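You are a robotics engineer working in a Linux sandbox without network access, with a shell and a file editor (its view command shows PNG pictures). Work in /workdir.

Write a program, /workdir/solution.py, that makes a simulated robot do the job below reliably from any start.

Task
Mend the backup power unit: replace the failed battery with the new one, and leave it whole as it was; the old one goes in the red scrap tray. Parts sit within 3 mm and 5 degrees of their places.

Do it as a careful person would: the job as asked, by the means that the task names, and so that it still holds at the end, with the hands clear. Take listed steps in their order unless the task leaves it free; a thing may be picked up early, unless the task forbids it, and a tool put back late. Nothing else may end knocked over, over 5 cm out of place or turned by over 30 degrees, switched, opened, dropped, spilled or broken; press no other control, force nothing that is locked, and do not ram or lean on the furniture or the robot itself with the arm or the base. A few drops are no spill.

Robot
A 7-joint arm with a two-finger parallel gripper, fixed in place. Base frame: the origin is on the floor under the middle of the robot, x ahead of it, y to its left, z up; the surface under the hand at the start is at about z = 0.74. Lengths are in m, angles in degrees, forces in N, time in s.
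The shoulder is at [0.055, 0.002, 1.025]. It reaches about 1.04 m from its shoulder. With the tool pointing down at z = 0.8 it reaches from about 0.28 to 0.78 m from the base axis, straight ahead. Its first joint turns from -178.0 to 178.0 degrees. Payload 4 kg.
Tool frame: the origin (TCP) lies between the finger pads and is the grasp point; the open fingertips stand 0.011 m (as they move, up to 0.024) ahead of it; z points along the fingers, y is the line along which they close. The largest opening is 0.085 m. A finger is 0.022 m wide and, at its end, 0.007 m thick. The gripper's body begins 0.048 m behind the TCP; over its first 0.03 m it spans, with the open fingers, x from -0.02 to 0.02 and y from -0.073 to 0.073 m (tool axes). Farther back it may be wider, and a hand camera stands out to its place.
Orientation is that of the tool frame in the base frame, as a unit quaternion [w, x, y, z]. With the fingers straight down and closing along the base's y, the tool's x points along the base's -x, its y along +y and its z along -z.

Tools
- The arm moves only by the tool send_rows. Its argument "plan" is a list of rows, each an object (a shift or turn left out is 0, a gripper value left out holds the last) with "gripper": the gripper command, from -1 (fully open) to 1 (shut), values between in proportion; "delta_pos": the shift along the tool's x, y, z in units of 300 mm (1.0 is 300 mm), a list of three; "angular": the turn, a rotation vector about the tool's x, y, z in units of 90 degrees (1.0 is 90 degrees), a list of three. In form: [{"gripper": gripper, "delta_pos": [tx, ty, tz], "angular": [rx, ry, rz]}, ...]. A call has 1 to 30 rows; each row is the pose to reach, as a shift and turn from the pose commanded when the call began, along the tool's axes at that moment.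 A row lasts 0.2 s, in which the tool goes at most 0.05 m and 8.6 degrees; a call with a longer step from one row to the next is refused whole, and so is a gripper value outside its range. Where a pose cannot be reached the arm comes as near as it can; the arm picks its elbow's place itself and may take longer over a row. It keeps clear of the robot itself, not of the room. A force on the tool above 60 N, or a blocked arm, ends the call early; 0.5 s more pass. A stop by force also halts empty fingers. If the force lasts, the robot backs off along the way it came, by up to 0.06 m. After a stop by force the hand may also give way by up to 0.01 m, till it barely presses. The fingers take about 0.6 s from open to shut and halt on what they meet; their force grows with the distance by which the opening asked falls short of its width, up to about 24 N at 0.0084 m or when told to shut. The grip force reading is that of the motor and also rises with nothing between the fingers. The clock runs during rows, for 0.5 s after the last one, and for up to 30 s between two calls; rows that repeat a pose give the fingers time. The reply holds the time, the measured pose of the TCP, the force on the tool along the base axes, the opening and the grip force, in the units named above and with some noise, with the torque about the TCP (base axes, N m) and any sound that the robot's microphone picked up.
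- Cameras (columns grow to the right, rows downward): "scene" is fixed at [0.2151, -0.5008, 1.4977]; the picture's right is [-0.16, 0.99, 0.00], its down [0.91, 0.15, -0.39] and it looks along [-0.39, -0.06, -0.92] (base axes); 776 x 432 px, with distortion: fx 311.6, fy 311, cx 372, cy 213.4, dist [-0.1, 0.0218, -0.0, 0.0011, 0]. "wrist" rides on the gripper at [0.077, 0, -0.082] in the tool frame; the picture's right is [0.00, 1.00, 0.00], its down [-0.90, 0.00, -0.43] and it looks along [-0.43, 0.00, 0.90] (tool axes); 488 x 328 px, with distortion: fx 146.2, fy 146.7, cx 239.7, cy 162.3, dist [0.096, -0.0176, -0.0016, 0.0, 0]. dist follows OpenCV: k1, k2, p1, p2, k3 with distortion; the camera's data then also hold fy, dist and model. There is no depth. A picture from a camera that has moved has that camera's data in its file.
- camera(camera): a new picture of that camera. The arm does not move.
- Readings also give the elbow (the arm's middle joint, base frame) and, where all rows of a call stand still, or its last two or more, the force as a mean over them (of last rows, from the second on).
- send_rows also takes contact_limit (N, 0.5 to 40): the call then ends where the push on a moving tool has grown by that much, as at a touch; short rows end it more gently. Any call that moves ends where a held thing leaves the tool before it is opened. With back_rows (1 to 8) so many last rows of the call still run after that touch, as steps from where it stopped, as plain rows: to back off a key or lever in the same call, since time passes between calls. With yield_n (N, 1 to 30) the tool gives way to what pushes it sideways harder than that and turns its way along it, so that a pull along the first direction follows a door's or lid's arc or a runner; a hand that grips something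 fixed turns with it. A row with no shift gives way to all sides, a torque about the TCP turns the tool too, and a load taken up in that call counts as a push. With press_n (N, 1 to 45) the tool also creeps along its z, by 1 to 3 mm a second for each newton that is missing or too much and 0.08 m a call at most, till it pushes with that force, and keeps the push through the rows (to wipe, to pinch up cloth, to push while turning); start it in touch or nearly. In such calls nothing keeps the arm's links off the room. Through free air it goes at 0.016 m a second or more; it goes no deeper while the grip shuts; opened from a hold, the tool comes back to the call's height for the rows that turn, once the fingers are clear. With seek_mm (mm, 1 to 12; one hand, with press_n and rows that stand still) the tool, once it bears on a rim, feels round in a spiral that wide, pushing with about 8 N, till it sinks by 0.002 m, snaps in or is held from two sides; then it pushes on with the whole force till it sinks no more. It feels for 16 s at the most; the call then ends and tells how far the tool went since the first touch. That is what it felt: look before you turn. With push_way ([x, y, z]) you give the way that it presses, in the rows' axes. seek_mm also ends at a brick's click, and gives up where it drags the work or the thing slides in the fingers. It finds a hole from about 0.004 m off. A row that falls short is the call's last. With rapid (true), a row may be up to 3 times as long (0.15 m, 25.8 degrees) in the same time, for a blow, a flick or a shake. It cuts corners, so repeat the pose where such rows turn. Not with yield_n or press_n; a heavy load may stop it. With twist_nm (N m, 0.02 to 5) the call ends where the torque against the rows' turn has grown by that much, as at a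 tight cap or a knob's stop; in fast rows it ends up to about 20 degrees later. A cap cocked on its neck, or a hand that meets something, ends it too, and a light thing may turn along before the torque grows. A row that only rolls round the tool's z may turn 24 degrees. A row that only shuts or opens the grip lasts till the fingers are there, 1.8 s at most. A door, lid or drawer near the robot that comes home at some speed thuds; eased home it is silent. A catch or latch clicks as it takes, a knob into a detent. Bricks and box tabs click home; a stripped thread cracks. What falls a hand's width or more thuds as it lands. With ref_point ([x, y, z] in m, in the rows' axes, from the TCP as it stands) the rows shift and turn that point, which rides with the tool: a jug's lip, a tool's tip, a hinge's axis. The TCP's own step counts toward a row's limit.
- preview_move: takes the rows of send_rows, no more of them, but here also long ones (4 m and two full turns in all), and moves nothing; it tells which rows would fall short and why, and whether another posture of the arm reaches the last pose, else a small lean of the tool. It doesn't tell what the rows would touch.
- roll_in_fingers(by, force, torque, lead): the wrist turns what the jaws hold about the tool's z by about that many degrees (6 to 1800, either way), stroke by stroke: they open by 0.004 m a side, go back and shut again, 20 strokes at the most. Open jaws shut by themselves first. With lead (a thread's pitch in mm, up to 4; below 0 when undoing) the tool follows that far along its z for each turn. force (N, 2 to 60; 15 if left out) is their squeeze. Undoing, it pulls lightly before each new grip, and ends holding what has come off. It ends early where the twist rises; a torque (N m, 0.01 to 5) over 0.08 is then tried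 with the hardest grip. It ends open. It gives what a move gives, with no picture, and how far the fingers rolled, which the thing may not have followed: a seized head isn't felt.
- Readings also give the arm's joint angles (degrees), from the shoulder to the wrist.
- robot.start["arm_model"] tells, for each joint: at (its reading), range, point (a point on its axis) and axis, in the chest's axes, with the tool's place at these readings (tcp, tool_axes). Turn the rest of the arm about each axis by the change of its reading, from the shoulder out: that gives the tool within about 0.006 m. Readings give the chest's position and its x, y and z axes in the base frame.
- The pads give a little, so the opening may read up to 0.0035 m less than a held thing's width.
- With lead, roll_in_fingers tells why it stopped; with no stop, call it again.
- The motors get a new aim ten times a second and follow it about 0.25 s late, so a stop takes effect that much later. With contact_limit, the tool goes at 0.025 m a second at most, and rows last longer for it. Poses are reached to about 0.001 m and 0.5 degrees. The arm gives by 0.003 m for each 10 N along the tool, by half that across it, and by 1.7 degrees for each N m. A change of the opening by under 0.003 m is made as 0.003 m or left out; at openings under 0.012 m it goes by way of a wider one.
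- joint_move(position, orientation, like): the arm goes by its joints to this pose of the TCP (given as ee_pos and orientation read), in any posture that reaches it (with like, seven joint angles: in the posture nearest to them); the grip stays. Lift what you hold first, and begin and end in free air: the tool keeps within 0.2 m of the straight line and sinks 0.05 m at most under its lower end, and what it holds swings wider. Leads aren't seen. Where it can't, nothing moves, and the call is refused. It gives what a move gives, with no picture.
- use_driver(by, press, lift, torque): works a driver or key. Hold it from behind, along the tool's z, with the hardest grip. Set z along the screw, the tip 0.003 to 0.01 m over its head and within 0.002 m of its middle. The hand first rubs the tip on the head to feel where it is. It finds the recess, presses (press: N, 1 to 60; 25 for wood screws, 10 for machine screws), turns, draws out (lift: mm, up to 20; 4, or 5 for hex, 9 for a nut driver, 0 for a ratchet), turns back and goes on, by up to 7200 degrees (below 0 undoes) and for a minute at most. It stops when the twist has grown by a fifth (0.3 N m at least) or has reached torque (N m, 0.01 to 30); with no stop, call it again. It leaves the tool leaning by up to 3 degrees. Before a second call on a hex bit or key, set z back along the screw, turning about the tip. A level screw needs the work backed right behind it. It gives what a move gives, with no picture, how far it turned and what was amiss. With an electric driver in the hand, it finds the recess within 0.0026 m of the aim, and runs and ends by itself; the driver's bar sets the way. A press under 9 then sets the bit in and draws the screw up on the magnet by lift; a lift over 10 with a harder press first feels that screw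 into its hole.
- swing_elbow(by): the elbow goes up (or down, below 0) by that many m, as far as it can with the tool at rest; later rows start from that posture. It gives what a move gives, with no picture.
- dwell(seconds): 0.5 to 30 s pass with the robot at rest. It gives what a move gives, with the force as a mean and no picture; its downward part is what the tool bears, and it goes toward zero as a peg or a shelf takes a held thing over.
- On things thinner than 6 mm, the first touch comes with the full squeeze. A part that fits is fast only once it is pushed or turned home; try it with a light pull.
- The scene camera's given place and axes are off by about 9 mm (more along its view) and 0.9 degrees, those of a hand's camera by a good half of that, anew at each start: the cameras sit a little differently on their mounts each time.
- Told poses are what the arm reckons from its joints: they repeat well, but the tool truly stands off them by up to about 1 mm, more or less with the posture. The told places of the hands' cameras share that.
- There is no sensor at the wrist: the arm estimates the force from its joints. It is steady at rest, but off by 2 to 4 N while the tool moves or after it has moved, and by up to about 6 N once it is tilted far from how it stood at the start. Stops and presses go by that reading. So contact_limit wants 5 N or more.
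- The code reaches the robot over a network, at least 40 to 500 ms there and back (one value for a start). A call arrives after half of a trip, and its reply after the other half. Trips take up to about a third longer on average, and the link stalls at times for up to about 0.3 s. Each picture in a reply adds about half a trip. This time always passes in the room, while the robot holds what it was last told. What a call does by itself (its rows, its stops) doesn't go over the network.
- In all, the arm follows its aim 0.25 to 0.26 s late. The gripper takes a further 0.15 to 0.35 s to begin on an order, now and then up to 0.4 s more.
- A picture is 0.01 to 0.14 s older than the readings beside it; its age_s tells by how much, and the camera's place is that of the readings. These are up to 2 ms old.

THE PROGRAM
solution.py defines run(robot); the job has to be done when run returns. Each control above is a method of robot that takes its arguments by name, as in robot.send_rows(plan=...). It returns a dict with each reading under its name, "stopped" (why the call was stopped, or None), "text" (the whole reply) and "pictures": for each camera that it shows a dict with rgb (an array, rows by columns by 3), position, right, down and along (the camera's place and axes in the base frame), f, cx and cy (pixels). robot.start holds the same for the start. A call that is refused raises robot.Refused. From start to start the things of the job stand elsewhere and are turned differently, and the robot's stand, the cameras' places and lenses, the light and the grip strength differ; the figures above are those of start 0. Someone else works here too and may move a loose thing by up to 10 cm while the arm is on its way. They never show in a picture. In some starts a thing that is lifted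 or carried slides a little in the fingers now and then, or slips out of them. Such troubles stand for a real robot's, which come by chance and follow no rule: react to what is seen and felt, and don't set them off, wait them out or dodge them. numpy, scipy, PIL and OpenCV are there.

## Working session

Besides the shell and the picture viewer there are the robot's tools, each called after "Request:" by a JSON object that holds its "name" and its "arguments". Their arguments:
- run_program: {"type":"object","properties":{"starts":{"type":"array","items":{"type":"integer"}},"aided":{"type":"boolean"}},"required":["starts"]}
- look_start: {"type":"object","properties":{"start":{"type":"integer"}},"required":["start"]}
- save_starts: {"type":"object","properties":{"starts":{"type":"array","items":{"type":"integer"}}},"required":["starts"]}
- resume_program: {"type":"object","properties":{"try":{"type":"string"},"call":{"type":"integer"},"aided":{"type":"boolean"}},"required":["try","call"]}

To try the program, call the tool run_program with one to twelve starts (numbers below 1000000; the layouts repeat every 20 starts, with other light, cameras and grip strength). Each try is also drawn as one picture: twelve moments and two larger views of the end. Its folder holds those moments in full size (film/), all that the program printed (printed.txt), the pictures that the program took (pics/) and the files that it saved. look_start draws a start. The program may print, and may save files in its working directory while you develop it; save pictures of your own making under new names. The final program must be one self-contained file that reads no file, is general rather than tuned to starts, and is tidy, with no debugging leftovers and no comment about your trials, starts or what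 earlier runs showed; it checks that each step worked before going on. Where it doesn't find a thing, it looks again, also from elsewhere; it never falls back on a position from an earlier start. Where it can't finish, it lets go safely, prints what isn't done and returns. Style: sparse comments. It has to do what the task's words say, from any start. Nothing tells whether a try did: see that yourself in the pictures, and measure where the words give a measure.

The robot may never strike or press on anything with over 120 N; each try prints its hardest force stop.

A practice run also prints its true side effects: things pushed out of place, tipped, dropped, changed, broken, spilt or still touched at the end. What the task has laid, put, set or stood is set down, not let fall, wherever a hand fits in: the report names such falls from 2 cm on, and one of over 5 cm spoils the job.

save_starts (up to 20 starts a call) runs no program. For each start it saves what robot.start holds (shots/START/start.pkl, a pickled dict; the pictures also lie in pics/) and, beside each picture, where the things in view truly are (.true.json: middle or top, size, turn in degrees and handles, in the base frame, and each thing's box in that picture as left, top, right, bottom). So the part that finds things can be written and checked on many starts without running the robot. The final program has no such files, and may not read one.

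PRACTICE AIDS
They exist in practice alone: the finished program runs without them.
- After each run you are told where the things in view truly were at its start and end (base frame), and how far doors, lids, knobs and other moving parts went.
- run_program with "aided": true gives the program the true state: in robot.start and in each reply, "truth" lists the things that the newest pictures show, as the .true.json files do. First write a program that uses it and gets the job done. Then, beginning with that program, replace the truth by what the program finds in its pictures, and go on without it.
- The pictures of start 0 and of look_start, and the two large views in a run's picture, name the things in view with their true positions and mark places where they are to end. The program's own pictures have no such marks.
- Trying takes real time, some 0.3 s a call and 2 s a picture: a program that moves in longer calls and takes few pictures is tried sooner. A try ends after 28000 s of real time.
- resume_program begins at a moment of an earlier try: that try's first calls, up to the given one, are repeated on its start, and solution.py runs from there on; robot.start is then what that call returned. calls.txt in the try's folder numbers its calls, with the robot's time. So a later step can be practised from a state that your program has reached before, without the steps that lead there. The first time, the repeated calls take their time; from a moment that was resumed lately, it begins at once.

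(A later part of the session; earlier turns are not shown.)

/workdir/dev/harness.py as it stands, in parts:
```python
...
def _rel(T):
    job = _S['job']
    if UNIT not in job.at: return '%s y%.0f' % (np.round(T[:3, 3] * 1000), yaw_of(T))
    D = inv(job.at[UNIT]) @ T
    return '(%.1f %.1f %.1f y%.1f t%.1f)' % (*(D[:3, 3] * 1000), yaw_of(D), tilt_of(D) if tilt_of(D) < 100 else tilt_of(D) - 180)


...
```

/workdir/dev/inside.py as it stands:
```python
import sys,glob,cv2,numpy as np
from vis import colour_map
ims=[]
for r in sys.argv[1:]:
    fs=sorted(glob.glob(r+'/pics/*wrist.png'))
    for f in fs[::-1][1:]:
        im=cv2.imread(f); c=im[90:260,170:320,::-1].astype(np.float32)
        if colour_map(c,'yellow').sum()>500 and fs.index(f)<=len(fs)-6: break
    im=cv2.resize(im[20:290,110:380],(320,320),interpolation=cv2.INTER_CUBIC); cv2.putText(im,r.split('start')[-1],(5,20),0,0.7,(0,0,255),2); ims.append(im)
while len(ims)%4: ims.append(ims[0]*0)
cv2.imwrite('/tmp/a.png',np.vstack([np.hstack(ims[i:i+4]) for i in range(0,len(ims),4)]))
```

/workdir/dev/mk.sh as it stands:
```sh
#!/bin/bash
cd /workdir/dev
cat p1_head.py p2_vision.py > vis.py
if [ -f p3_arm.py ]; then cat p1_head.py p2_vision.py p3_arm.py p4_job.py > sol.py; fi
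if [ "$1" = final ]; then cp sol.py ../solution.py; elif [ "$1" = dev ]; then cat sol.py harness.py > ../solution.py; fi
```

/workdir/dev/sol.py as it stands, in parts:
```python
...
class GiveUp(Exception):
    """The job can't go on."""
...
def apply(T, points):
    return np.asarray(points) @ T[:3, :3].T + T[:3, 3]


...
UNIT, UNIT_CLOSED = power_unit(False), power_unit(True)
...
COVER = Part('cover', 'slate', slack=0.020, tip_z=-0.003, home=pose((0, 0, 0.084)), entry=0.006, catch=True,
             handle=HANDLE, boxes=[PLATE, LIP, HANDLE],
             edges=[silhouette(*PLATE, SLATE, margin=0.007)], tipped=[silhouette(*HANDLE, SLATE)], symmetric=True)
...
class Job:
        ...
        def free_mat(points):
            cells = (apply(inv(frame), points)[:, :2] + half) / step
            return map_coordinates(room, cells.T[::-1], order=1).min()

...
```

View /tmp/a.png

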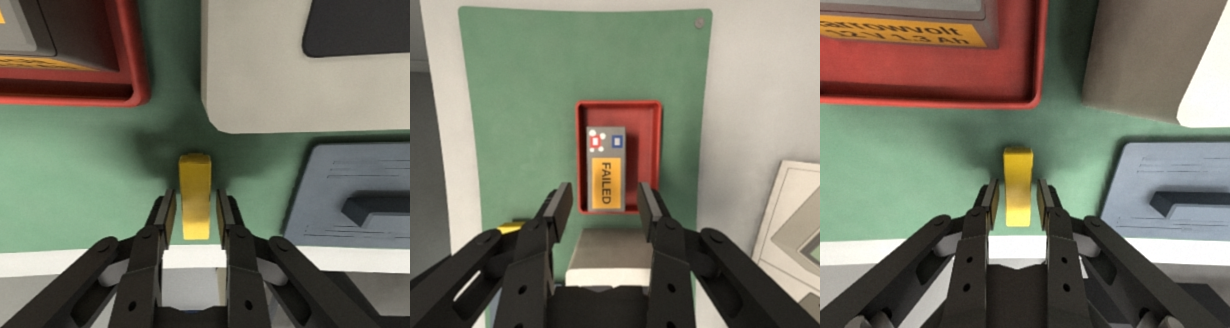

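Request:
{"name": "run_program", "arguments": {"starts": [20105,31206,42307,53408,64509,75610,86711,97812,108913,120014,131115,142216]}}

```text
start 20105: the program ran to its end; ended at 212 s after 109 calls; force stops 0; side effects: none; picture: runs/038_start20105/film.png
truly, at the start (base frame, m): new battery middle [0.25, -0.424, 0.772], turned -111.0 degrees; battery cover middle [0.448, -0.308, 0.83], turned -135.0 degrees; red scrap tray top [0.627, -0.13, 0.75], turned 45.0 degrees; backup power unit middle [0.475, -0.281, 0.784], turned -135.0 degrees; green job board middle [0.435, -0.265, 0.743], turned -135.0 degrees; red scrap tray middle [0.627, -0.13, 0.758], turned -135.0 degrees
truly, at the end (base frame, m): battery cover middle [0.448, -0.309, 0.83], turned -135.0 degrees; failed battery middle [0.626, -0.128, 0.776], turned -135.0 degrees; red scrap tray top [0.627, -0.13, 0.75], turned 45.0 degrees; backup power unit middle [0.475, -0.281, 0.784], turned -135.0 degrees; green job board middle [0.435, -0.265, 0.743], turned -135.0 degrees; red scrap tray middle [0.627, -0.13, 0.758], turned -135.0 degrees; backup power leaflet middle [0.752, -0.409, 0.873], turned -142.0 degrees
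The battery is replaced and the unit is whole again.

start 31206: the program ran to its end; ended at 237 s after 133 calls; force stops 0; side effects: none; picture: runs/038_start31206/film.png
truly, at the start (base frame, m): new battery middle [0.025, -0.527, 0.772], turned -45.0 degrees; battery cover middle [0.199, -0.485, 0.83], turned -180.0 degrees; red scrap tray top [0.452, -0.485, 0.75], turned 0.0 degrees; red scrap tray middle [0.452, -0.485, 0.758], turned -180.0 degrees; backup power unit middle [0.238, -0.485, 0.784], turned -180.0 degrees
truly, at the end (base frame, m): battery cover middle [0.199, -0.485, 0.83], turned -180.0 degrees; failed battery middle [0.451, -0.484, 0.776], turned 180.0 degrees; backup power unit middle [0.238, -0.485, 0.784], turned -180.0 degrees; green job board middle [0.22, -0.445, 0.743], turned -180.0 degrees; red scrap tray middle [0.452, -0.485, 0.758], turned 180.0 degrees; backup power leaflet middle [0.28, -0.781, 0.873], turned 171.0 degrees
The new battery left the fingers.
The battery is replaced and the unit is whole again.

start 42307: the program ran to its end; ended at 197 s after 113 calls; force stops 0; side effects: none; picture: runs/038_start42307/film.png
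truly, at the start (base frame, m): new battery middle [0.353, -0.429, 0.772], turned 92.0 degrees; battery cover middle [0.448, -0.308, 0.83], turned -135.0 degrees; red scrap tray top [0.627, -0.129, 0.75], turned 45.0 degrees; backup power unit middle [0.476, -0.281, 0.784], turned -135.0 degrees; green job board middle [0.435, -0.265, 0.743], turned -135.0 degrees; red scrap tray middle [0.627, -0.129, 0.758], turned -135.0 degrees
truly, at the end (base frame, m): battery cover middle [0.448, -0.308, 0.83], turned -135.0 degrees; failed battery middle [0.625, -0.128, 0.776], turned -135.0 degrees; red scrap tray top [0.627, -0.129, 0.75], turned 45.0 degrees; backup power unit middle [0.476, -0.281, 0.784], turned -135.0 degrees; green job board middle [0.435, -0.265, 0.743], turned -135.0 degrees; red scrap tray middle [0.627, -0.129, 0.758], turned -135.0 degrees; backup power leaflet middle [0.744, -0.436, 0.873], turned -137.0 degrees
The battery is replaced and the unit is whole again.

start 53408: the program ran to its end; ended at 184 s after 109 calls; force stops 0; side effects: none; picture: runs/038_start53408/film.png
truly, at the start (base frame, m): new battery middle [0.415, -0.579, 0.772], turned -66.0 degrees; battery cover middle [0.554, -0.414, 0.83], turned -135.0 degrees; red scrap tray top [0.733, -0.235, 0.75], turned 45.0 degrees
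truly, at the end (base frame, m): battery cover middle [0.555, -0.414, 0.83], turned -135.0 degrees; failed battery middle [0.725, -0.242, 0.776], turned -135.0 degrees; red scrap tray top [0.733, -0.235, 0.75], turned 45.0 degrees; backup power unit middle [0.582, -0.387, 0.784], turned -135.0 degrees; green job board middle [0.541, -0.371, 0.743], turned -135.0 degrees; backup power leaflet middle [0.746, -0.607, 0.873], turned -138.0 degrees; red scrap tray middle [0.733, -0.235, 0.758], turned -135.0 degrees
The battery is replaced and the unit is whole again.

start 64509: the program ran to its end; ended at 205 s after 115 calls; force stops 0; side effects: none; picture: runs/038_start64509/film.png
truly, at the start (base frame, m): new battery middle [0.247, -0.417, 0.772], turned 77.0 degrees; battery cover middle [0.448, -0.308, 0.83], turned -135.0 degrees; red scrap tray top [0.627, -0.13, 0.75], turned 45.0 degrees; red scrap tray middle [0.627, -0.13, 0.758], turned -135.0 degrees; backup power unit middle [0.475, -0.281, 0.784], turned -135.0 degrees; green job board middle [0.435, -0.265, 0.743], turned -135.0 degrees
truly, at the end (base frame, m): battery cover middle [0.448, -0.308, 0.83], turned -135.0 degrees; failed battery middle [0.628, -0.13, 0.776], turned -135.0 degrees; red scrap tray top [0.627, -0.13, 0.75], turned 45.0 degrees; backup power unit middle [0.476, -0.281, 0.784], turned -135.0 degrees; green job board middle [0.435, -0.265, 0.743], turned -135.0 degrees; backup power leaflet middle [0.648, -0.498, 0.873], turned -141.0 degrees; red scrap tray middle [0.627, -0.13, 0.758], turned -135.0 degrees
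The battery is replaced and the unit is whole again.

start 75610: the program ran to its end; ended at 264 s after 143 calls; force stops 0; side effects: none; picture: runs/038_start75610/film.png
truly, at the start (base frame, m): new battery middle [0.341, -0.513, 0.772], turned 97.0 degrees; battery cover middle [0.484, -0.414, 0.83], turned -135.0 degrees; red scrap tray top [0.663, -0.236, 0.75], turned 45.0 degrees; red scrap tray middle [0.663, -0.236, 0.758], turned -135.0 degrees; backup power unit middle [0.511, -0.387, 0.784], turned -135.0 degrees; green job board middle [0.47, -0.371, 0.743], turned -135.0 degrees
truly, at the end (base frame, m): battery cover middle [0.483, -0.415, 0.83], turned -135.0 degrees; failed battery middle [0.66, -0.237, 0.776], turned -134.0 degrees; backup power unit middle [0.511, -0.387, 0.784], turned -135.0 degrees; green job board middle [0.47, -0.371, 0.743], turned -135.0 degrees; backup power leaflet middle [0.74, -0.507, 0.873], turned -134.0 degrees; red scrap tray middle [0.662, -0.236, 0.758], turned -135.0 degrees
The new battery left the fingers.
The battery is replaced and the unit is whole again.

start 86711: the program ran to its end; ended at 188 s after 115 calls; force stops 0; side effects: none; picture: runs/038_start86711/film.png
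truly, at the start (base frame, m): new battery middle [0.33, -0.47, 0.772], turned -98.0 degrees; battery cover middle [0.484, -0.273, 0.83], turned -135.0 degrees; red scrap tray top [0.663, -0.094, 0.75], turned 45.0 degrees; backup power unit middle [0.511, -0.246, 0.784], turned -135.0 degrees; green job board middle [0.47, -0.23, 0.743], turned -135.0 degrees; red scrap tray middle [0.663, -0.094, 0.758], turned -135.0 degrees; backup power leaflet middle [0.639, -0.481, 0.873], turned -138.0 degrees
truly, at the end (base frame, m): battery cover middle [0.484, -0.273, 0.83], turned -135.0 degrees; failed battery middle [0.662, -0.094, 0.776], turned -135.0 degrees; red scrap tray top [0.663, -0.094, 0.75], turned 45.0 degrees; backup power unit middle [0.511, -0.246, 0.784], turned -135.0 degrees; green job board middle [0.47, -0.23, 0.743], turned -135.0 degrees; backup power leaflet middle [0.639, -0.481, 0.873], turned -138.0 degrees; red scrap tray middle [0.663, -0.094, 0.758], turned -135.0 degrees
The battery is replaced and the unit is whole again.

start 97812: the program ran to its end; ended at 271 s after 152 calls; force stops 0; side effects: none; picture: runs/038_start97812/film.png
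truly, at the start (base frame, m): new battery middle [0.281, -0.429, 0.772], turned -142.0 degrees; battery cover middle [0.484, -0.273, 0.83], turned -135.0 degrees; red scrap tray top [0.663, -0.094, 0.75], turned 45.0 degrees; red scrap tray middle [0.663, -0.094, 0.758], turned -135.0 degrees; backup power unit middle [0.511, -0.246, 0.784], turned -135.0 degrees
truly, at the end (base frame, m): battery cover middle [0.484, -0.273, 0.83], turned -135.0 degrees; failed battery middle [0.662, -0.094, 0.776], turned -135.0 degrees; red scrap tray top [0.663, -0.094, 0.75], turned 45.0 degrees; backup power unit middle [0.511, -0.246, 0.784], turned -135.0 degrees; green job board middle [0.47, -0.23, 0.743], turned -135.0 degrees; backup power leaflet middle [0.753, -0.415, 0.873], turned -147.0 degrees; red scrap tray middle [0.663, -0.094, 0.758], turned -135.0 degrees
The link plug left the fingers.
The new battery left the fingers.
The battery is replaced and the unit is whole again.

start 108913: the program ran to its end; ended at 184 s after 113 calls; force stops 0; side effects: none; picture: runs/038_start108913/film.png
truly, at the start (base frame, m): new battery middle [0.377, -0.493, 0.772], turned 91.0 degrees; battery cover middle [0.448, -0.379, 0.83], turned -135.0 degrees; red scrap tray top [0.627, -0.2, 0.75], turned 45.0 degrees; green job board middle [0.435, -0.336, 0.743], turned -135.0 degrees; backup power unit middle [0.475, -0.352, 0.784], turned -135.0 degrees
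truly, at the end (base frame, m): battery cover middle [0.448, -0.379, 0.83], turned -135.0 degrees; failed battery middle [0.627, -0.2, 0.776], turned -135.0 degrees; red scrap tray top [0.627, -0.2, 0.75], turned 45.0 degrees; backup power unit middle [0.476, -0.352, 0.784], turned -135.0 degrees; green job board middle [0.435, -0.336, 0.743], turned -135.0 degrees; backup power leaflet middle [0.608, -0.588, 0.873], turned -139.0 degrees; red scrap tray middle [0.627, -0.2, 0.758], turned -135.0 degrees
The battery is replaced and the unit is whole again.

start 120014: the program ran to its end; ended at 190 s after 111 calls; force stops 0; side effects: none; picture: runs/038_start120014/film.png
truly, at the start (base frame, m): new battery middle [0.375, -0.424, 0.772], turned -56.0 degrees; battery cover middle [0.59, -0.308, 0.83], turned -135.0 degrees; red scrap tray top [0.769, -0.13, 0.75], turned 45.0 degrees; backup power unit middle [0.617, -0.281, 0.784], turned -135.0 degrees; green job board middle [0.576, -0.265, 0.743], turned -135.0 degrees
truly, at the end (base frame, m): battery cover middle [0.59, -0.309, 0.83], turned -135.0 degrees; failed battery middle [0.769, -0.13, 0.776], turned -135.0 degrees; backup power unit middle [0.617, -0.281, 0.784], turned -135.0 degrees; green job board middle [0.576, -0.265, 0.743], turned -135.0 degrees; backup power leaflet middle [0.838, -0.478, 0.873], turned -131.0 degrees; red scrap tray middle [0.769, -0.13, 0.758], turned -135.0 degrees
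The battery is replaced and the unit is whole again.

start 131115: the program ran to its end; ended at 181 s after 115 calls; force stops 0; side effects: none; picture: runs/038_start131115/film.png
truly, at the start (base frame, m): new battery middle [0.378, -0.525, 0.772], turned -17.0 degrees; battery cover middle [0.484, -0.344, 0.83], turned -135.0 degrees; red scrap tray top [0.663, -0.165, 0.75], turned 45.0 degrees
truly, at the end (base frame, m): battery cover middle [0.484, -0.344, 0.83], turned -135.0 degrees; failed battery middle [0.662, -0.163, 0.776], turned -135.0 degrees; red scrap tray top [0.663, -0.165, 0.75], turned 45.0 degrees; backup power unit middle [0.511, -0.317, 0.784], turned -135.0 degrees; green job board middle [0.47, -0.301, 0.743], turned -135.0 degrees; red scrap tray middle [0.663, -0.165, 0.758], turned -135.0 degrees; backup power leaflet middle [0.806, -0.46, 0.873], turned -141.0 degrees
The battery is replaced and the unit is whole again.

start 142216: the program ran to its end; ended at 280 s after 150 calls; force stops 0; side effects: none; picture: runs/038_start142216/film.png
truly, at the start (base frame, m): new battery middle [0.456, -0.486, 0.772], turned 50.0 degrees; battery cover middle [0.59, -0.308, 0.83], turned -135.0 degrees; red scrap tray top [0.769, -0.13, 0.75], turned 45.0 degrees
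truly, at the end (base frame, m): battery cover middle [0.59, -0.309, 0.83], turned -135.0 degrees; failed battery middle [0.77, -0.13, 0.776], turned -135.0 degrees; red scrap tray top [0.769, -0.13, 0.75], turned 45.0 degrees; backup power unit middle [0.617, -0.281, 0.784], turned -135.0 degrees; green job board middle [0.576, -0.265, 0.743], turned -135.0 degrees; red scrap tray middle [0.769, -0.13, 0.758], turned -135.0 degrees; backup power leaflet middle [0.881, -0.42, 0.873], turned -141.0 degrees
The cover left the fingers.
Trying again: the cover is not where the hand came down.
The battery is replaced and the unit is whole again.
```

```bash
cd /workdir/dev; cat > scenF.py <<'E'


# ======== scenario: make single checks fail, to exercise the rare paths ========
_cnt = collections.Counter()
def _once(key, n=1):
    _cnt[key] += 1
    return _cnt[key] <= n
_mm = Job.mat_middle
Job.mat_middle = lambda self, shots: None if _once('mm', 2) else _mm(self, shots)
_sp = Job.spot
Job.spot = lambda self, shot, model, *a: False if _once(('spot', model)) else _sp(self, shot, model, *a)
_ch = Job.choose
def _ch2(self, places):
    if _once(('choose', self.held)): places = lambda part: []
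    return _ch(self, places)
Job.choose = _ch2
_si = Job.sight
Job.sight = lambda self, shot, model: False if _once(('sight', model, self.held)) else _si(self, shot, model)
_ph = Job.press_home
def _ph2(self, part, feel):
    if part is COVER and np.random.default_rng().random() < 0.6: raise GiveUp('test')
    if _once(('press', part)): return False
    return _ph(self, part, feel)
Job.press_home = _ph2
_ma = Job.map_anew
def _ma2(self):
    _ma(self)
    us, vs = np.arange(-0.45, 0.45, 0.01), np.arange(-0.25, 0.25, 0.01)
    im = np.array([[self.free_mat(apply(self.at[UNIT], [(u, v, 0)])) for u in us] for v in vs])
    _cnt['map'] += 1; print('MAP', _rel(self.back))
    cv2.imwrite('map%d.png' % _cnt['map'], cv2.resize((np.clip(im / 0.03, 0, 1) * 200 + 55 * (im > 0)).astype(np.uint8), None, fx=3, fy=3, interpolation=0))
Job.map_anew = _ma2
E
cat sol.py harness.py scenF.py > ../solution.py
```

```text
(no output)
```

Request:
{"name": "run_program", "arguments": {"starts": [0,4,14,18], "aided": true}}

```text
start 0: the program ran to its end; ended at 451 s after 200 calls; force stops 0; side effects: none; picture: runs/039_start0/film.png
truly, at the start (base frame, m): new battery middle [-0.012, -0.455, 0.772], turned 95.0 degrees; battery cover middle [0.099, -0.535, 0.83], turned -180.0 degrees; red scrap tray top [0.352, -0.535, 0.75], turned 0.0 degrees
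truly, at the end (base frame, m): new battery middle [0.098, -0.535, 0.778], turned 179.0 degrees; battery link plug middle [0.13, -0.535, 0.807], turned -180.0 degrees; battery cover middle [-0.101, -0.569, 0.76], turned 90.0 degrees; failed battery middle [0.354, -0.534, 0.776], turned 180.0 degrees; red scrap tray top [0.352, -0.535, 0.75], turned 0.0 degrees; backup power unit middle [0.138, -0.535, 0.784], turned 180.0 degrees; green job board middle [0.12, -0.495, 0.743], turned 180.0 degrees; backup power leaflet middle [0.183, -0.848, 0.873], turned 173.0 degrees
Stopped: test. Not done: put the cover back.

start 4: the program ran to its end; ended at 530 s after 211 calls; force stops 0; side effects: none; picture: runs/039_start4/film.png
truly, at the start (base frame, m): new battery middle [0.046, -0.684, 0.772], turned 12.0 degrees; battery cover middle [0.249, -0.635, 0.83], turned -180.0 degrees; red scrap tray top [0.502, -0.635, 0.75], turned 0.0 degrees; green job board middle [0.27, -0.595, 0.743], turned -180.0 degrees; backup power unit middle [0.288, -0.635, 0.784], turned -180.0 degrees
truly, at the end (base frame, m): new battery middle [0.248, -0.636, 0.778], turned 180.0 degrees; battery link plug middle [0.28, -0.635, 0.807], turned -180.0 degrees; battery cover middle [0.011, -0.521, 0.76], turned -180.0 degrees; failed battery middle [0.504, -0.618, 0.776], turned -180.0 degrees; green job board middle [0.27, -0.595, 0.743], turned -180.0 degrees; backup power unit middle [0.287, -0.635, 0.784], turned -180.0 degrees
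Stopped: test. Not done: put the cover back.

start 14: the program ran to its end; ended at 370 s after 179 calls; force stops 0; side effects: none; picture: runs/039_start14/film.png
truly, at the start (base frame, m): new battery middle [0.375, -0.424, 0.772], turned -56.0 degrees; battery cover middle [0.59, -0.308, 0.83], turned -135.0 degrees; red scrap tray top [0.769, -0.13, 0.75], turned 45.0 degrees
truly, at the end (base frame, m): battery cover middle [0.59, -0.309, 0.83], turned -135.0 degrees; failed battery middle [0.757, -0.118, 0.776], turned -135.0 degrees; red scrap tray top [0.769, -0.13, 0.75], turned 45.0 degrees; backup power unit middle [0.617, -0.281, 0.784], turned -135.0 degrees; green job board middle [0.576, -0.265, 0.743], turned -135.0 degrees; backup power leaflet middle [0.838, -0.478, 0.873], turned -131.0 degrees; red scrap tray middle [0.769, -0.13, 0.758], turned -135.0 degrees
The battery is replaced and the unit is whole again.

start 18: the program ran to its end; ended at 351 s after 183 calls; force stops 0; side effects: none; picture: runs/039_start18/film.png
truly, at the start (base frame, m): new battery middle [0.254, -0.437, 0.772], turned 175.0 degrees; battery cover middle [0.249, -0.535, 0.83], turned -180.0 degrees; red scrap tray top [0.502, -0.535, 0.75], turned 0.0 degrees; backup power unit middle [0.288, -0.535, 0.784], turned -180.0 degrees; green job board middle [0.27, -0.495, 0.743], turned -180.0 degrees; red scrap tray middle [0.502, -0.535, 0.758], turned -180.0 degrees
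truly, at the end (base frame, m): new battery middle [0.248, -0.534, 0.778], turned -180.0 degrees; battery link plug middle [0.28, -0.535, 0.807], turned -180.0 degrees; battery cover middle [-0.001, -0.531, 0.76], turned 90.0 degrees; failed battery middle [0.503, -0.534, 0.776], turned 180.0 degrees; green job board middle [0.27, -0.495, 0.743], turned -180.0 degrees; backup power unit middle [0.288, -0.535, 0.784], turned -180.0 degrees
Stopped: test. Not done: put the cover back.
```

```bash
cd /workdir/dev; ./mk.sh final; cmp ../solution.py sol.v8 && echo same; for d in ../runs/039_start*; do echo "-- $d"; grep '^[A-Z]\|^== \(locate\|press\)' $d/log.txt | sed 's/Trying again/TA/; s/== //; s/ y[-0-9.]* t0.0//' | tr '\n' '|' | cut -c1-1000; echo; done; python3 - <<'E'
import cv2,glob,numpy as np
rows=[np.hstack([cv2.imread(f) for f in sorted(glob.glob(r+'/map*.png'))[:3]]) for r in sorted(glob.glob('/workdir/runs/039_start*'))]
cv2.imwrite('/tmp/a.png',np.vstack(rows))
E
```

```text
same
-- ../runs/039_start0
locate scrap tray|locate new battery|MAP (-0.0 -115.0 0.0)|TA: there is no place for the cover.|MAP (-0.0 -120.0 0.0)|TA: there is no place for the link plug.|MAP (-0.0 -115.0 -0.0)|TA: there is no place for the failed battery.|locate scrap tray|locate power unit|press_home new battery|TA: the link plug is not where the hand came down.|locate link plug|locate power unit|press_home link plug|locate power unit|Stopped: test. Not done: put the cover back.|

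-- ../runs/039_start14
locate scrap tray|locate new battery|MAP (0.0 -115.0 -0.0)|TA: there is no place for the cover.|MAP (-0.0 -115.0 0.0)|TA: there is no place for the link plug.|MAP (-0.0 -115.0 0.0)|TA: there is no place for the failed battery.|locate scrap tray|locate power unit|press_home new battery|locate power unit|press_home link plug|locate power unit|press_home cover|The battery is replaced and the unit is whole again.|

-- ../runs/039_start18
locate scrap tray|locate new battery|MAP (0.0 -115.0 0.0)|TA: there is no place for the cover.|MAP (0.0 -120.0 -0.0)|TA: there is no place for the link plug.|MAP (0.0 -115.0 -0.0)|TA: there is no place for the failed battery.|locate scrap tray|locate power unit|press_home new battery|locate power unit|press_home link plug|locate power unit|Stopped: test. Not done: put the cover back.|

-- ../runs/039_start4
locate scrap tray|locate new battery|MAP (0.0 -115.0 0.0)|TA: there is no place for the cover.|MAP (0.0 -115.0 0.0)|TA: there is no place for the link plug.|MAP (0.0 -115.0 0.0)|TA: there is no place for the failed battery.|locate scrap tray|locate power unit|press_home new battery|locate power unit|press_home link plug|The cover left the fingers.|locate cover|The cover left the fingers.|locate cover|locate power unit|Stopped: test. Not done: put the cover back.|
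```

View /tmp/a.png

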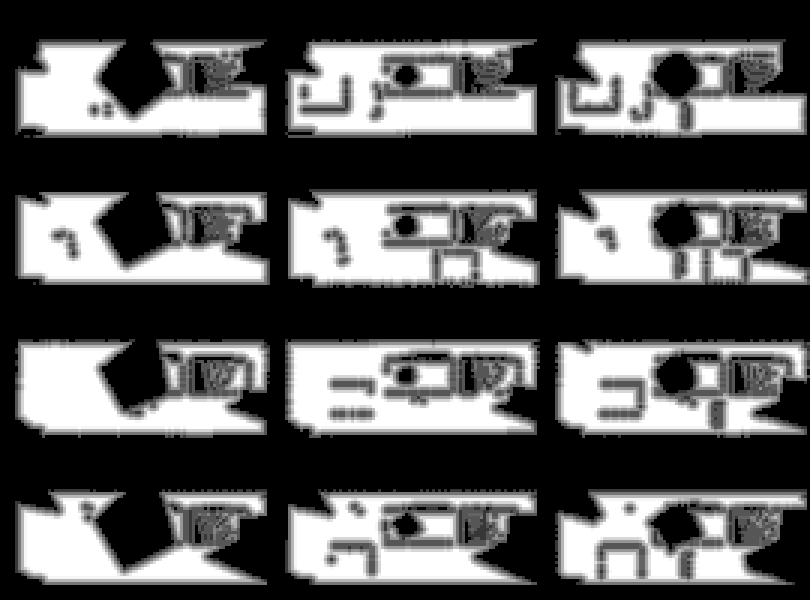

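Request:
{"name": "run_program", "arguments": {"starts": [200017,211118,222219,233300,244401,255502,266603,277704,288805,299906,310007,321108]}}

```text
start 200017: the program ran to its end; ended at 198 s after 109 calls; force stops 0; side effects: none; picture: runs/040_start200017/film.png
truly, at the start (base frame, m): new battery middle [0.015, -0.695, 0.772], turned 134.0 degrees; battery cover middle [0.149, -0.635, 0.83], turned -180.0 degrees; red scrap tray top [0.402, -0.635, 0.75], turned 0.0 degrees; green job board middle [0.17, -0.595, 0.743], turned -180.0 degrees; backup power unit middle [0.188, -0.635, 0.784], turned -180.0 degrees; red scrap tray middle [0.402, -0.635, 0.758], turned -180.0 degrees
truly, at the end (base frame, m): battery cover middle [0.149, -0.635, 0.83], turned -180.0 degrees; failed battery middle [0.402, -0.634, 0.776], turned -180.0 degrees; red scrap tray top [0.402, -0.635, 0.75], turned 0.0 degrees; backup power unit middle [0.187, -0.635, 0.784], turned -180.0 degrees; green job board middle [0.17, -0.595, 0.743], turned 180.0 degrees; red scrap tray middle [0.402, -0.635, 0.758], turned -180.0 degrees; backup power leaflet middle [0.213, -0.945, 0.873], turned 173.0 degrees
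The battery is replaced and the unit is whole again.

start 211118: the program ran to its end; ended at 178 s after 119 calls; force stops 0; side effects: none; picture: runs/040_start211118/film.png
truly, at the start (base frame, m): new battery middle [0.254, -0.437, 0.772], turned 175.0 degrees; battery cover middle [0.249, -0.535, 0.83], turned -180.0 degrees; red scrap tray top [0.502, -0.535, 0.75], turned 0.0 degrees; red scrap tray middle [0.502, -0.535, 0.758], turned -180.0 degrees; backup power unit middle [0.288, -0.535, 0.784], turned -180.0 degrees; green job board middle [0.27, -0.495, 0.743], turned -180.0 degrees
truly, at the end (base frame, m): battery cover middle [0.249, -0.535, 0.83], turned -180.0 degrees; failed battery middle [0.503, -0.534, 0.776], turned -180.0 degrees; red scrap tray top [0.502, -0.535, 0.75], turned 0.0 degrees; backup power unit middle [0.288, -0.535, 0.784], turned -180.0 degrees; green job board middle [0.27, -0.495, 0.743], turned -180.0 degrees; red scrap tray middle [0.502, -0.535, 0.758], turned -180.0 degrees; backup power leaflet middle [0.358, -0.836, 0.873], turned 168.0 degrees
The battery is replaced and the unit is whole again.

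start 222219: the program ran to its end; ended at 181 s after 108 calls; force stops 0; side effects: none; picture: runs/040_start222219/film.png
truly, at the start (base frame, m): new battery middle [0.344, -0.49, 0.772], turned -154.0 degrees; battery cover middle [0.484, -0.414, 0.83], turned -135.0 degrees; red scrap tray top [0.663, -0.236, 0.75], turned 45.0 degrees; green job board middle [0.47, -0.371, 0.743], turned -135.0 degrees
truly, at the end (base frame, m): battery cover middle [0.484, -0.415, 0.83], turned -135.0 degrees; failed battery middle [0.663, -0.235, 0.776], turned -135.0 degrees; red scrap tray top [0.663, -0.236, 0.75], turned 45.0 degrees; backup power unit middle [0.511, -0.387, 0.784], turned -135.0 degrees; green job board middle [0.47, -0.371, 0.743], turned -135.0 degrees; backup power leaflet middle [0.698, -0.603, 0.873], turned -127.0 degrees; red scrap tray middle [0.663, -0.236, 0.758], turned -135.0 degrees
The battery is replaced and the unit is whole again.

start 233300: the program ran to its end; ended at 185 s after 110 calls; force stops 0; side effects: none; picture: runs/040_start233300/film.png
truly, at the start (base frame, m): new battery middle [-0.012, -0.455, 0.772], turned 95.0 degrees; battery cover middle [0.099, -0.535, 0.83], turned -180.0 degrees; red scrap tray top [0.352, -0.535, 0.75], turned 0.0 degrees; green job board middle [0.12, -0.495, 0.743], turned -180.0 degrees; backup power unit middle [0.138, -0.535, 0.784], turned -180.0 degrees
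truly, at the end (base frame, m): battery cover middle [0.099, -0.535, 0.83], turned 180.0 degrees; failed battery middle [0.351, -0.534, 0.776], turned -180.0 degrees; red scrap tray top [0.352, -0.535, 0.75], turned 0.0 degrees; backup power unit middle [0.137, -0.535, 0.784], turned -180.0 degrees; green job board middle [0.12, -0.495, 0.743], turned -180.0 degrees; red scrap tray middle [0.352, -0.535, 0.758], turned -180.0 degrees; backup power leaflet middle [0.183, -0.848, 0.873], turned 173.0 degrees
The battery is replaced and the unit is whole again.

start 244401: the program ran to its end; ended at 194 s after 114 calls; force stops 0; side effects: none; picture: runs/040_start244401/film.png
truly, at the start (base frame, m): new battery middle [0.056, -0.552, 0.772], turned 106.0 degrees; battery cover middle [0.249, -0.535, 0.83], turned -180.0 degrees; red scrap tray top [0.502, -0.535, 0.75], turned 0.0 degrees; backup power unit middle [0.288, -0.535, 0.784], turned -180.0 degrees; green job board middle [0.27, -0.495, 0.743], turned -180.0 degrees; red scrap tray middle [0.502, -0.535, 0.758], turned -180.0 degrees
truly, at the end (base frame, m): battery cover middle [0.249, -0.535, 0.83], turned -180.0 degrees; failed battery middle [0.502, -0.535, 0.776], turned 180.0 degrees; red scrap tray top [0.502, -0.535, 0.75], turned 0.0 degrees; backup power unit middle [0.287, -0.535, 0.784], turned -180.0 degrees; green job board middle [0.27, -0.495, 0.743], turned -180.0 degrees; red scrap tray middle [0.502, -0.535, 0.758], turned -180.0 degrees; backup power leaflet middle [0.367, -0.825, 0.873], turned 165.0 degrees
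The battery is replaced and the unit is whole again.

start 255502: the program ran to its end; ended at 203 s after 110 calls; force stops 0; side effects: none; picture: runs/040_start255502/film.png
truly, at the start (base frame, m): new battery middle [0.242, -0.381, 0.772], turned 25.0 degrees; battery cover middle [0.448, -0.308, 0.83], turned -135.0 degrees; red scrap tray top [0.627, -0.13, 0.75], turned 45.0 degrees; backup power unit middle [0.475, -0.281, 0.784], turned -135.0 degrees; red scrap tray middle [0.627, -0.13, 0.758], turned -135.0 degrees; green job board middle [0.435, -0.265, 0.743], turned -135.0 degrees; backup power leaflet middle [0.692, -0.415, 0.873], turned -139.0 degrees
truly, at the end (base frame, m): battery cover middle [0.448, -0.309, 0.83], turned -135.0 degrees; failed battery middle [0.628, -0.13, 0.776], turned -135.0 degrees; red scrap tray top [0.627, -0.13, 0.75], turned 45.0 degrees; backup power unit middle [0.476, -0.281, 0.784], turned -135.0 degrees; green job board middle [0.435, -0.265, 0.743], turned -135.0 degrees; backup power leaflet middle [0.692, -0.415, 0.873], turned -139.0 degrees; red scrap tray middle [0.627, -0.13, 0.758], turned -135.0 degrees
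The battery is replaced and the unit is whole again.

start 266603: the program ran to its end; ended at 183 s after 118 calls; force stops 0; side effects: none; picture: runs/040_start266603/film.png
truly, at the start (base frame, m): new battery middle [0.291, -0.332, 0.772], turned -75.0 degrees; battery cover middle [0.413, -0.273, 0.83], turned -135.0 degrees; red scrap tray top [0.592, -0.094, 0.75], turned 45.0 degrees; backup power unit middle [0.44, -0.246, 0.784], turned -135.0 degrees; green job board middle [0.399, -0.23, 0.743], turned -135.0 degrees; red scrap tray middle [0.592, -0.094, 0.758], turned -135.0 degrees
truly, at the end (base frame, m): battery cover middle [0.413, -0.273, 0.83], turned -135.0 degrees; failed battery middle [0.592, -0.094, 0.776], turned -135.0 degrees; red scrap tray top [0.592, -0.094, 0.75], turned 45.0 degrees; backup power unit middle [0.44, -0.246, 0.784], turned -135.0 degrees; green job board middle [0.4, -0.23, 0.743], turned -135.0 degrees; red scrap tray middle [0.592, -0.094, 0.758], turned -135.0 degrees; backup power leaflet middle [0.721, -0.409, 0.873], turned -124.0 degrees
The battery is replaced and the unit is whole again.

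start 277704: the program ran to its end; ended at 194 s after 113 calls; force stops 0; side effects: none; picture: runs/040_start277704/film.png
truly, at the start (base frame, m): new battery middle [0.046, -0.684, 0.772], turned 12.0 degrees; battery cover middle [0.249, -0.635, 0.83], turned -180.0 degrees; red scrap tray top [0.502, -0.635, 0.75], turned 0.0 degrees
truly, at the end (base frame, m): battery cover middle [0.249, -0.635, 0.83], turned -180.0 degrees; failed battery middle [0.492, -0.62, 0.776], turned 180.0 degrees; red scrap tray top [0.502, -0.635, 0.75], turned 0.0 degrees; backup power unit middle [0.288, -0.635, 0.784], turned -180.0 degrees; green job board middle [0.27, -0.595, 0.743], turned -180.0 degrees; backup power leaflet middle [0.273, -0.916, 0.873], turned 168.0 degrees; red scrap tray middle [0.502, -0.635, 0.758], turned 180.0 degrees
The battery is replaced and the unit is whole again.

start 288805: the program ran to its end; ended at 214 s after 123 calls; force stops 0; side effects: none; picture: runs/040_start288805/film.png
truly, at the start (base frame, m): new battery middle [0.25, -0.424, 0.772], turned -111.0 degrees; battery cover middle [0.448, -0.308, 0.83], turned -135.0 degrees; red scrap tray top [0.627, -0.13, 0.75], turned 45.0 degrees; backup power unit middle [0.475, -0.281, 0.784], turned -135.0 degrees; green job board middle [0.435, -0.265, 0.743], turned -135.0 degrees; red scrap tray middle [0.627, -0.13, 0.758], turned -135.0 degrees
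truly, at the end (base frame, m): battery cover middle [0.448, -0.308, 0.83], turned -135.0 degrees; failed battery middle [0.627, -0.13, 0.776], turned -136.0 degrees; red scrap tray top [0.627, -0.13, 0.75], turned 45.0 degrees; backup power unit middle [0.476, -0.281, 0.784], turned -135.0 degrees; green job board middle [0.435, -0.265, 0.743], turned -135.0 degrees; red scrap tray middle [0.627, -0.13, 0.758], turned -135.0 degrees; backup power leaflet middle [0.752, -0.409, 0.873], turned -142.0 degrees
Trying again: the cover is not where the hand came down.
The battery is replaced and the unit is whole again.

start 299906: the program ran to its end; ended at 247 s after 135 calls; force stops 0; side effects: none; picture: runs/040_start299906/film.png
truly, at the start (base frame, m): new battery middle [0.025, -0.527, 0.772], turned -45.0 degrees; battery cover middle [0.199, -0.485, 0.83], turned -180.0 degrees; red scrap tray top [0.452, -0.485, 0.75], turned 0.0 degrees; backup power unit middle [0.238, -0.485, 0.784], turned -180.0 degrees; green job board middle [0.22, -0.445, 0.743], turned -180.0 degrees; red scrap tray middle [0.452, -0.485, 0.758], turned -180.0 degrees; backup power leaflet middle [0.28, -0.781, 0.873], turned 171.0 degrees
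truly, at the end (base frame, m): battery cover middle [0.199, -0.485, 0.83], turned 180.0 degrees; failed battery middle [0.452, -0.484, 0.776], turned 180.0 degrees; red scrap tray top [0.452, -0.485, 0.75], turned 0.0 degrees; backup power unit middle [0.238, -0.485, 0.784], turned -180.0 degrees; green job board middle [0.22, -0.445, 0.743], turned -180.0 degrees; backup power leaflet middle [0.28, -0.781, 0.873], turned 171.0 degrees; red scrap tray middle [0.452, -0.485, 0.758], turned 180.0 degrees
The new battery left the fingers.
The battery is replaced and the unit is whole again.

start 310007: the program ran to its end; ended at 186 s after 118 calls; force stops 0; side effects: none; picture: runs/040_start310007/film.png
truly, at the start (base frame, m): new battery middle [0.353, -0.429, 0.772], turned 92.0 degrees; battery cover middle [0.448, -0.308, 0.83], turned -135.0 degrees; red scrap tray top [0.627, -0.13, 0.75], turned 45.0 degrees; red scrap tray middle [0.627, -0.13, 0.758], turned -135.0 degrees; backup power unit middle [0.475, -0.281, 0.784], turned -135.0 degrees; green job board middle [0.435, -0.265, 0.743], turned -135.0 degrees
truly, at the end (base frame, m): battery cover middle [0.448, -0.308, 0.83], turned -135.0 degrees; failed battery middle [0.628, -0.13, 0.776], turned -135.0 degrees; red scrap tray top [0.627, -0.13, 0.75], turned 45.0 degrees; backup power unit middle [0.476, -0.281, 0.784], turned -135.0 degrees; green job board middle [0.435, -0.265, 0.743], turned -135.0 degrees; red scrap tray middle [0.627, -0.13, 0.758], turned -135.0 degrees; backup power leaflet middle [0.744, -0.436, 0.873], turned -137.0 degrees
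The battery is replaced and the unit is whole again.

start 321108: the program ran to its end; ended at 225 s after 119 calls; force stops 0; side effects: none; picture: runs/040_start321108/film.png
truly, at the start (base frame, m): new battery middle [0.415, -0.579, 0.772], turned -66.0 degrees; battery cover middle [0.554, -0.414, 0.83], turned -135.0 degrees; red scrap tray top [0.733, -0.236, 0.75], turned 45.0 degrees; green job board middle [0.541, -0.371, 0.743], turned -135.0 degrees; backup power unit middle [0.582, -0.387, 0.784], turned -135.0 degrees
truly, at the end (base frame, m): battery cover middle [0.554, -0.415, 0.83], turned -135.0 degrees; failed battery middle [0.732, -0.236, 0.776], turned -135.0 degrees; red scrap tray top [0.733, -0.236, 0.75], turned 45.0 degrees; backup power unit middle [0.581, -0.387, 0.784], turned -135.0 degrees; green job board middle [0.541, -0.371, 0.743], turned -135.0 degrees; backup power leaflet middle [0.746, -0.607, 0.873], turned -138.0 degrees; red scrap tray middle [0.733, -0.236, 0.758], turned -135.0 degrees
Trying again: the new battery is not where it was.
The battery is replaced and the unit is whole again.
```

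```bash
cd /workdir/dev; python3 inside.py ../runs/038_start* ../runs/040_start*; python3 -c "
import cv2; im=cv2.imread('/tmp/a.png'); import numpy as np
h=im.shape[0]//2; cv2.imwrite('/tmp/a.png',cv2.resize(np.hstack([im[:h],im[h:]]),None,fx=0.55,fy=0.55,interpolation=cv2.INTER_AREA))"; cd ../runs; F=$(ls 03[678]_start*/printed.txt 040_start*/printed.txt); echo tries $(echo $F | wc -w); echo done $(grep -l 'whole again' $F | wc -l); echo slip tries $(grep -l 'left the fingers' $F | wc -l) slips $(cat $F | grep -c 'left the fingers'); echo notwhere $(grep -l 'is not where' $F | wc -l); echo missed $(grep -l 'missed' $F | wc -l); cat $F | sort | uniq -c; cmp ../solution.py 040_start321108/solution.py && echo same
```

```text
tries 46
done 46
slip tries 10 slips 11
notwhere 6
missed 1
     46 The battery is replaced and the unit is whole again.
      2 The cover left the fingers.
      2 The failed battery is laid down to be taken anew.
      1 The failed battery left the fingers.
      3 The link plug left the fingers.
      2 The new battery is laid down to be taken anew.
      5 The new battery left the fingers.
      2 Trying again: the cover is not where the hand came down.
      1 Trying again: the fingers missed the failed battery.
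      1 Trying again: the link plug is not where the hand came down.
      1 Trying again: the new battery is not where it was.
      2 Trying again: the new battery is not where the hand came down.
same
```

View /tmp/a.png

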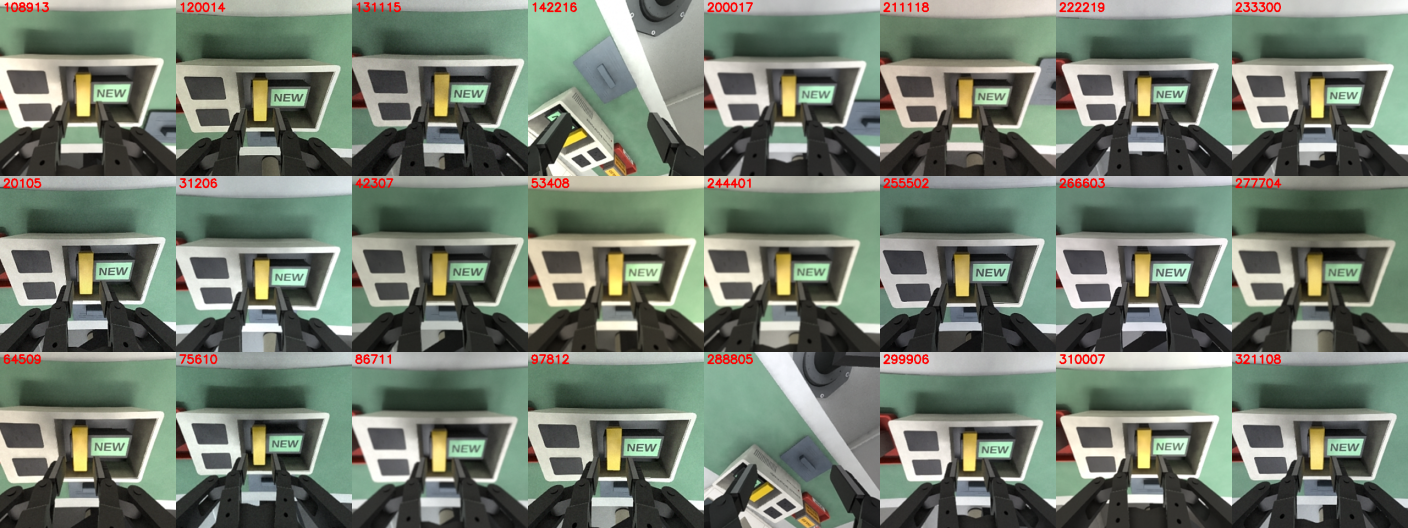

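```bash
cd /workdir/dev; python3 - <<'E'
import glob,cv2,numpy as np
ref=cv2.imread(sorted(glob.glob('/workdir/runs/040_start310007/pics/*wrist.png'))[-6]).astype(float)
ims=[]
for r in ('038_start142216','040_start288805'):
    fs=sorted(glob.glob(f'/workdir/runs/{r}/pics/*wrist.png')); fs=fs[len(fs)//2:]
    ims.append(cv2.imread(max(fs,key=lambda f:np.corrcoef(cv2.imread(f)[110:220,200:320].ravel(),ref[110:220,200:320].ravel())[0,1])))
cv2.imwrite('/tmp/a.png',np.hstack(ims))
E
```

```text
(no output)
```

View /tmp/a.png

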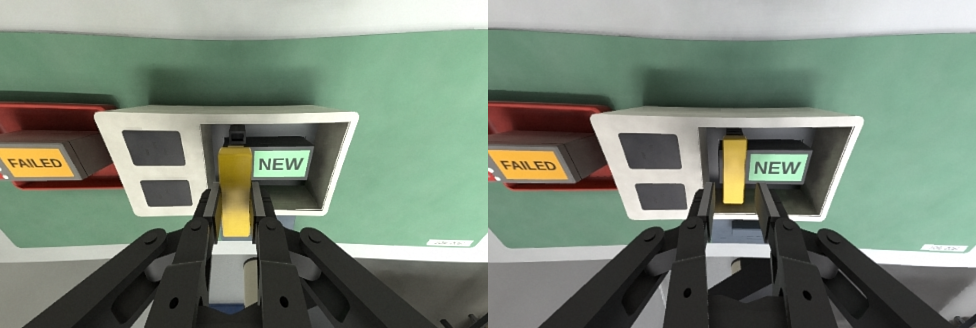

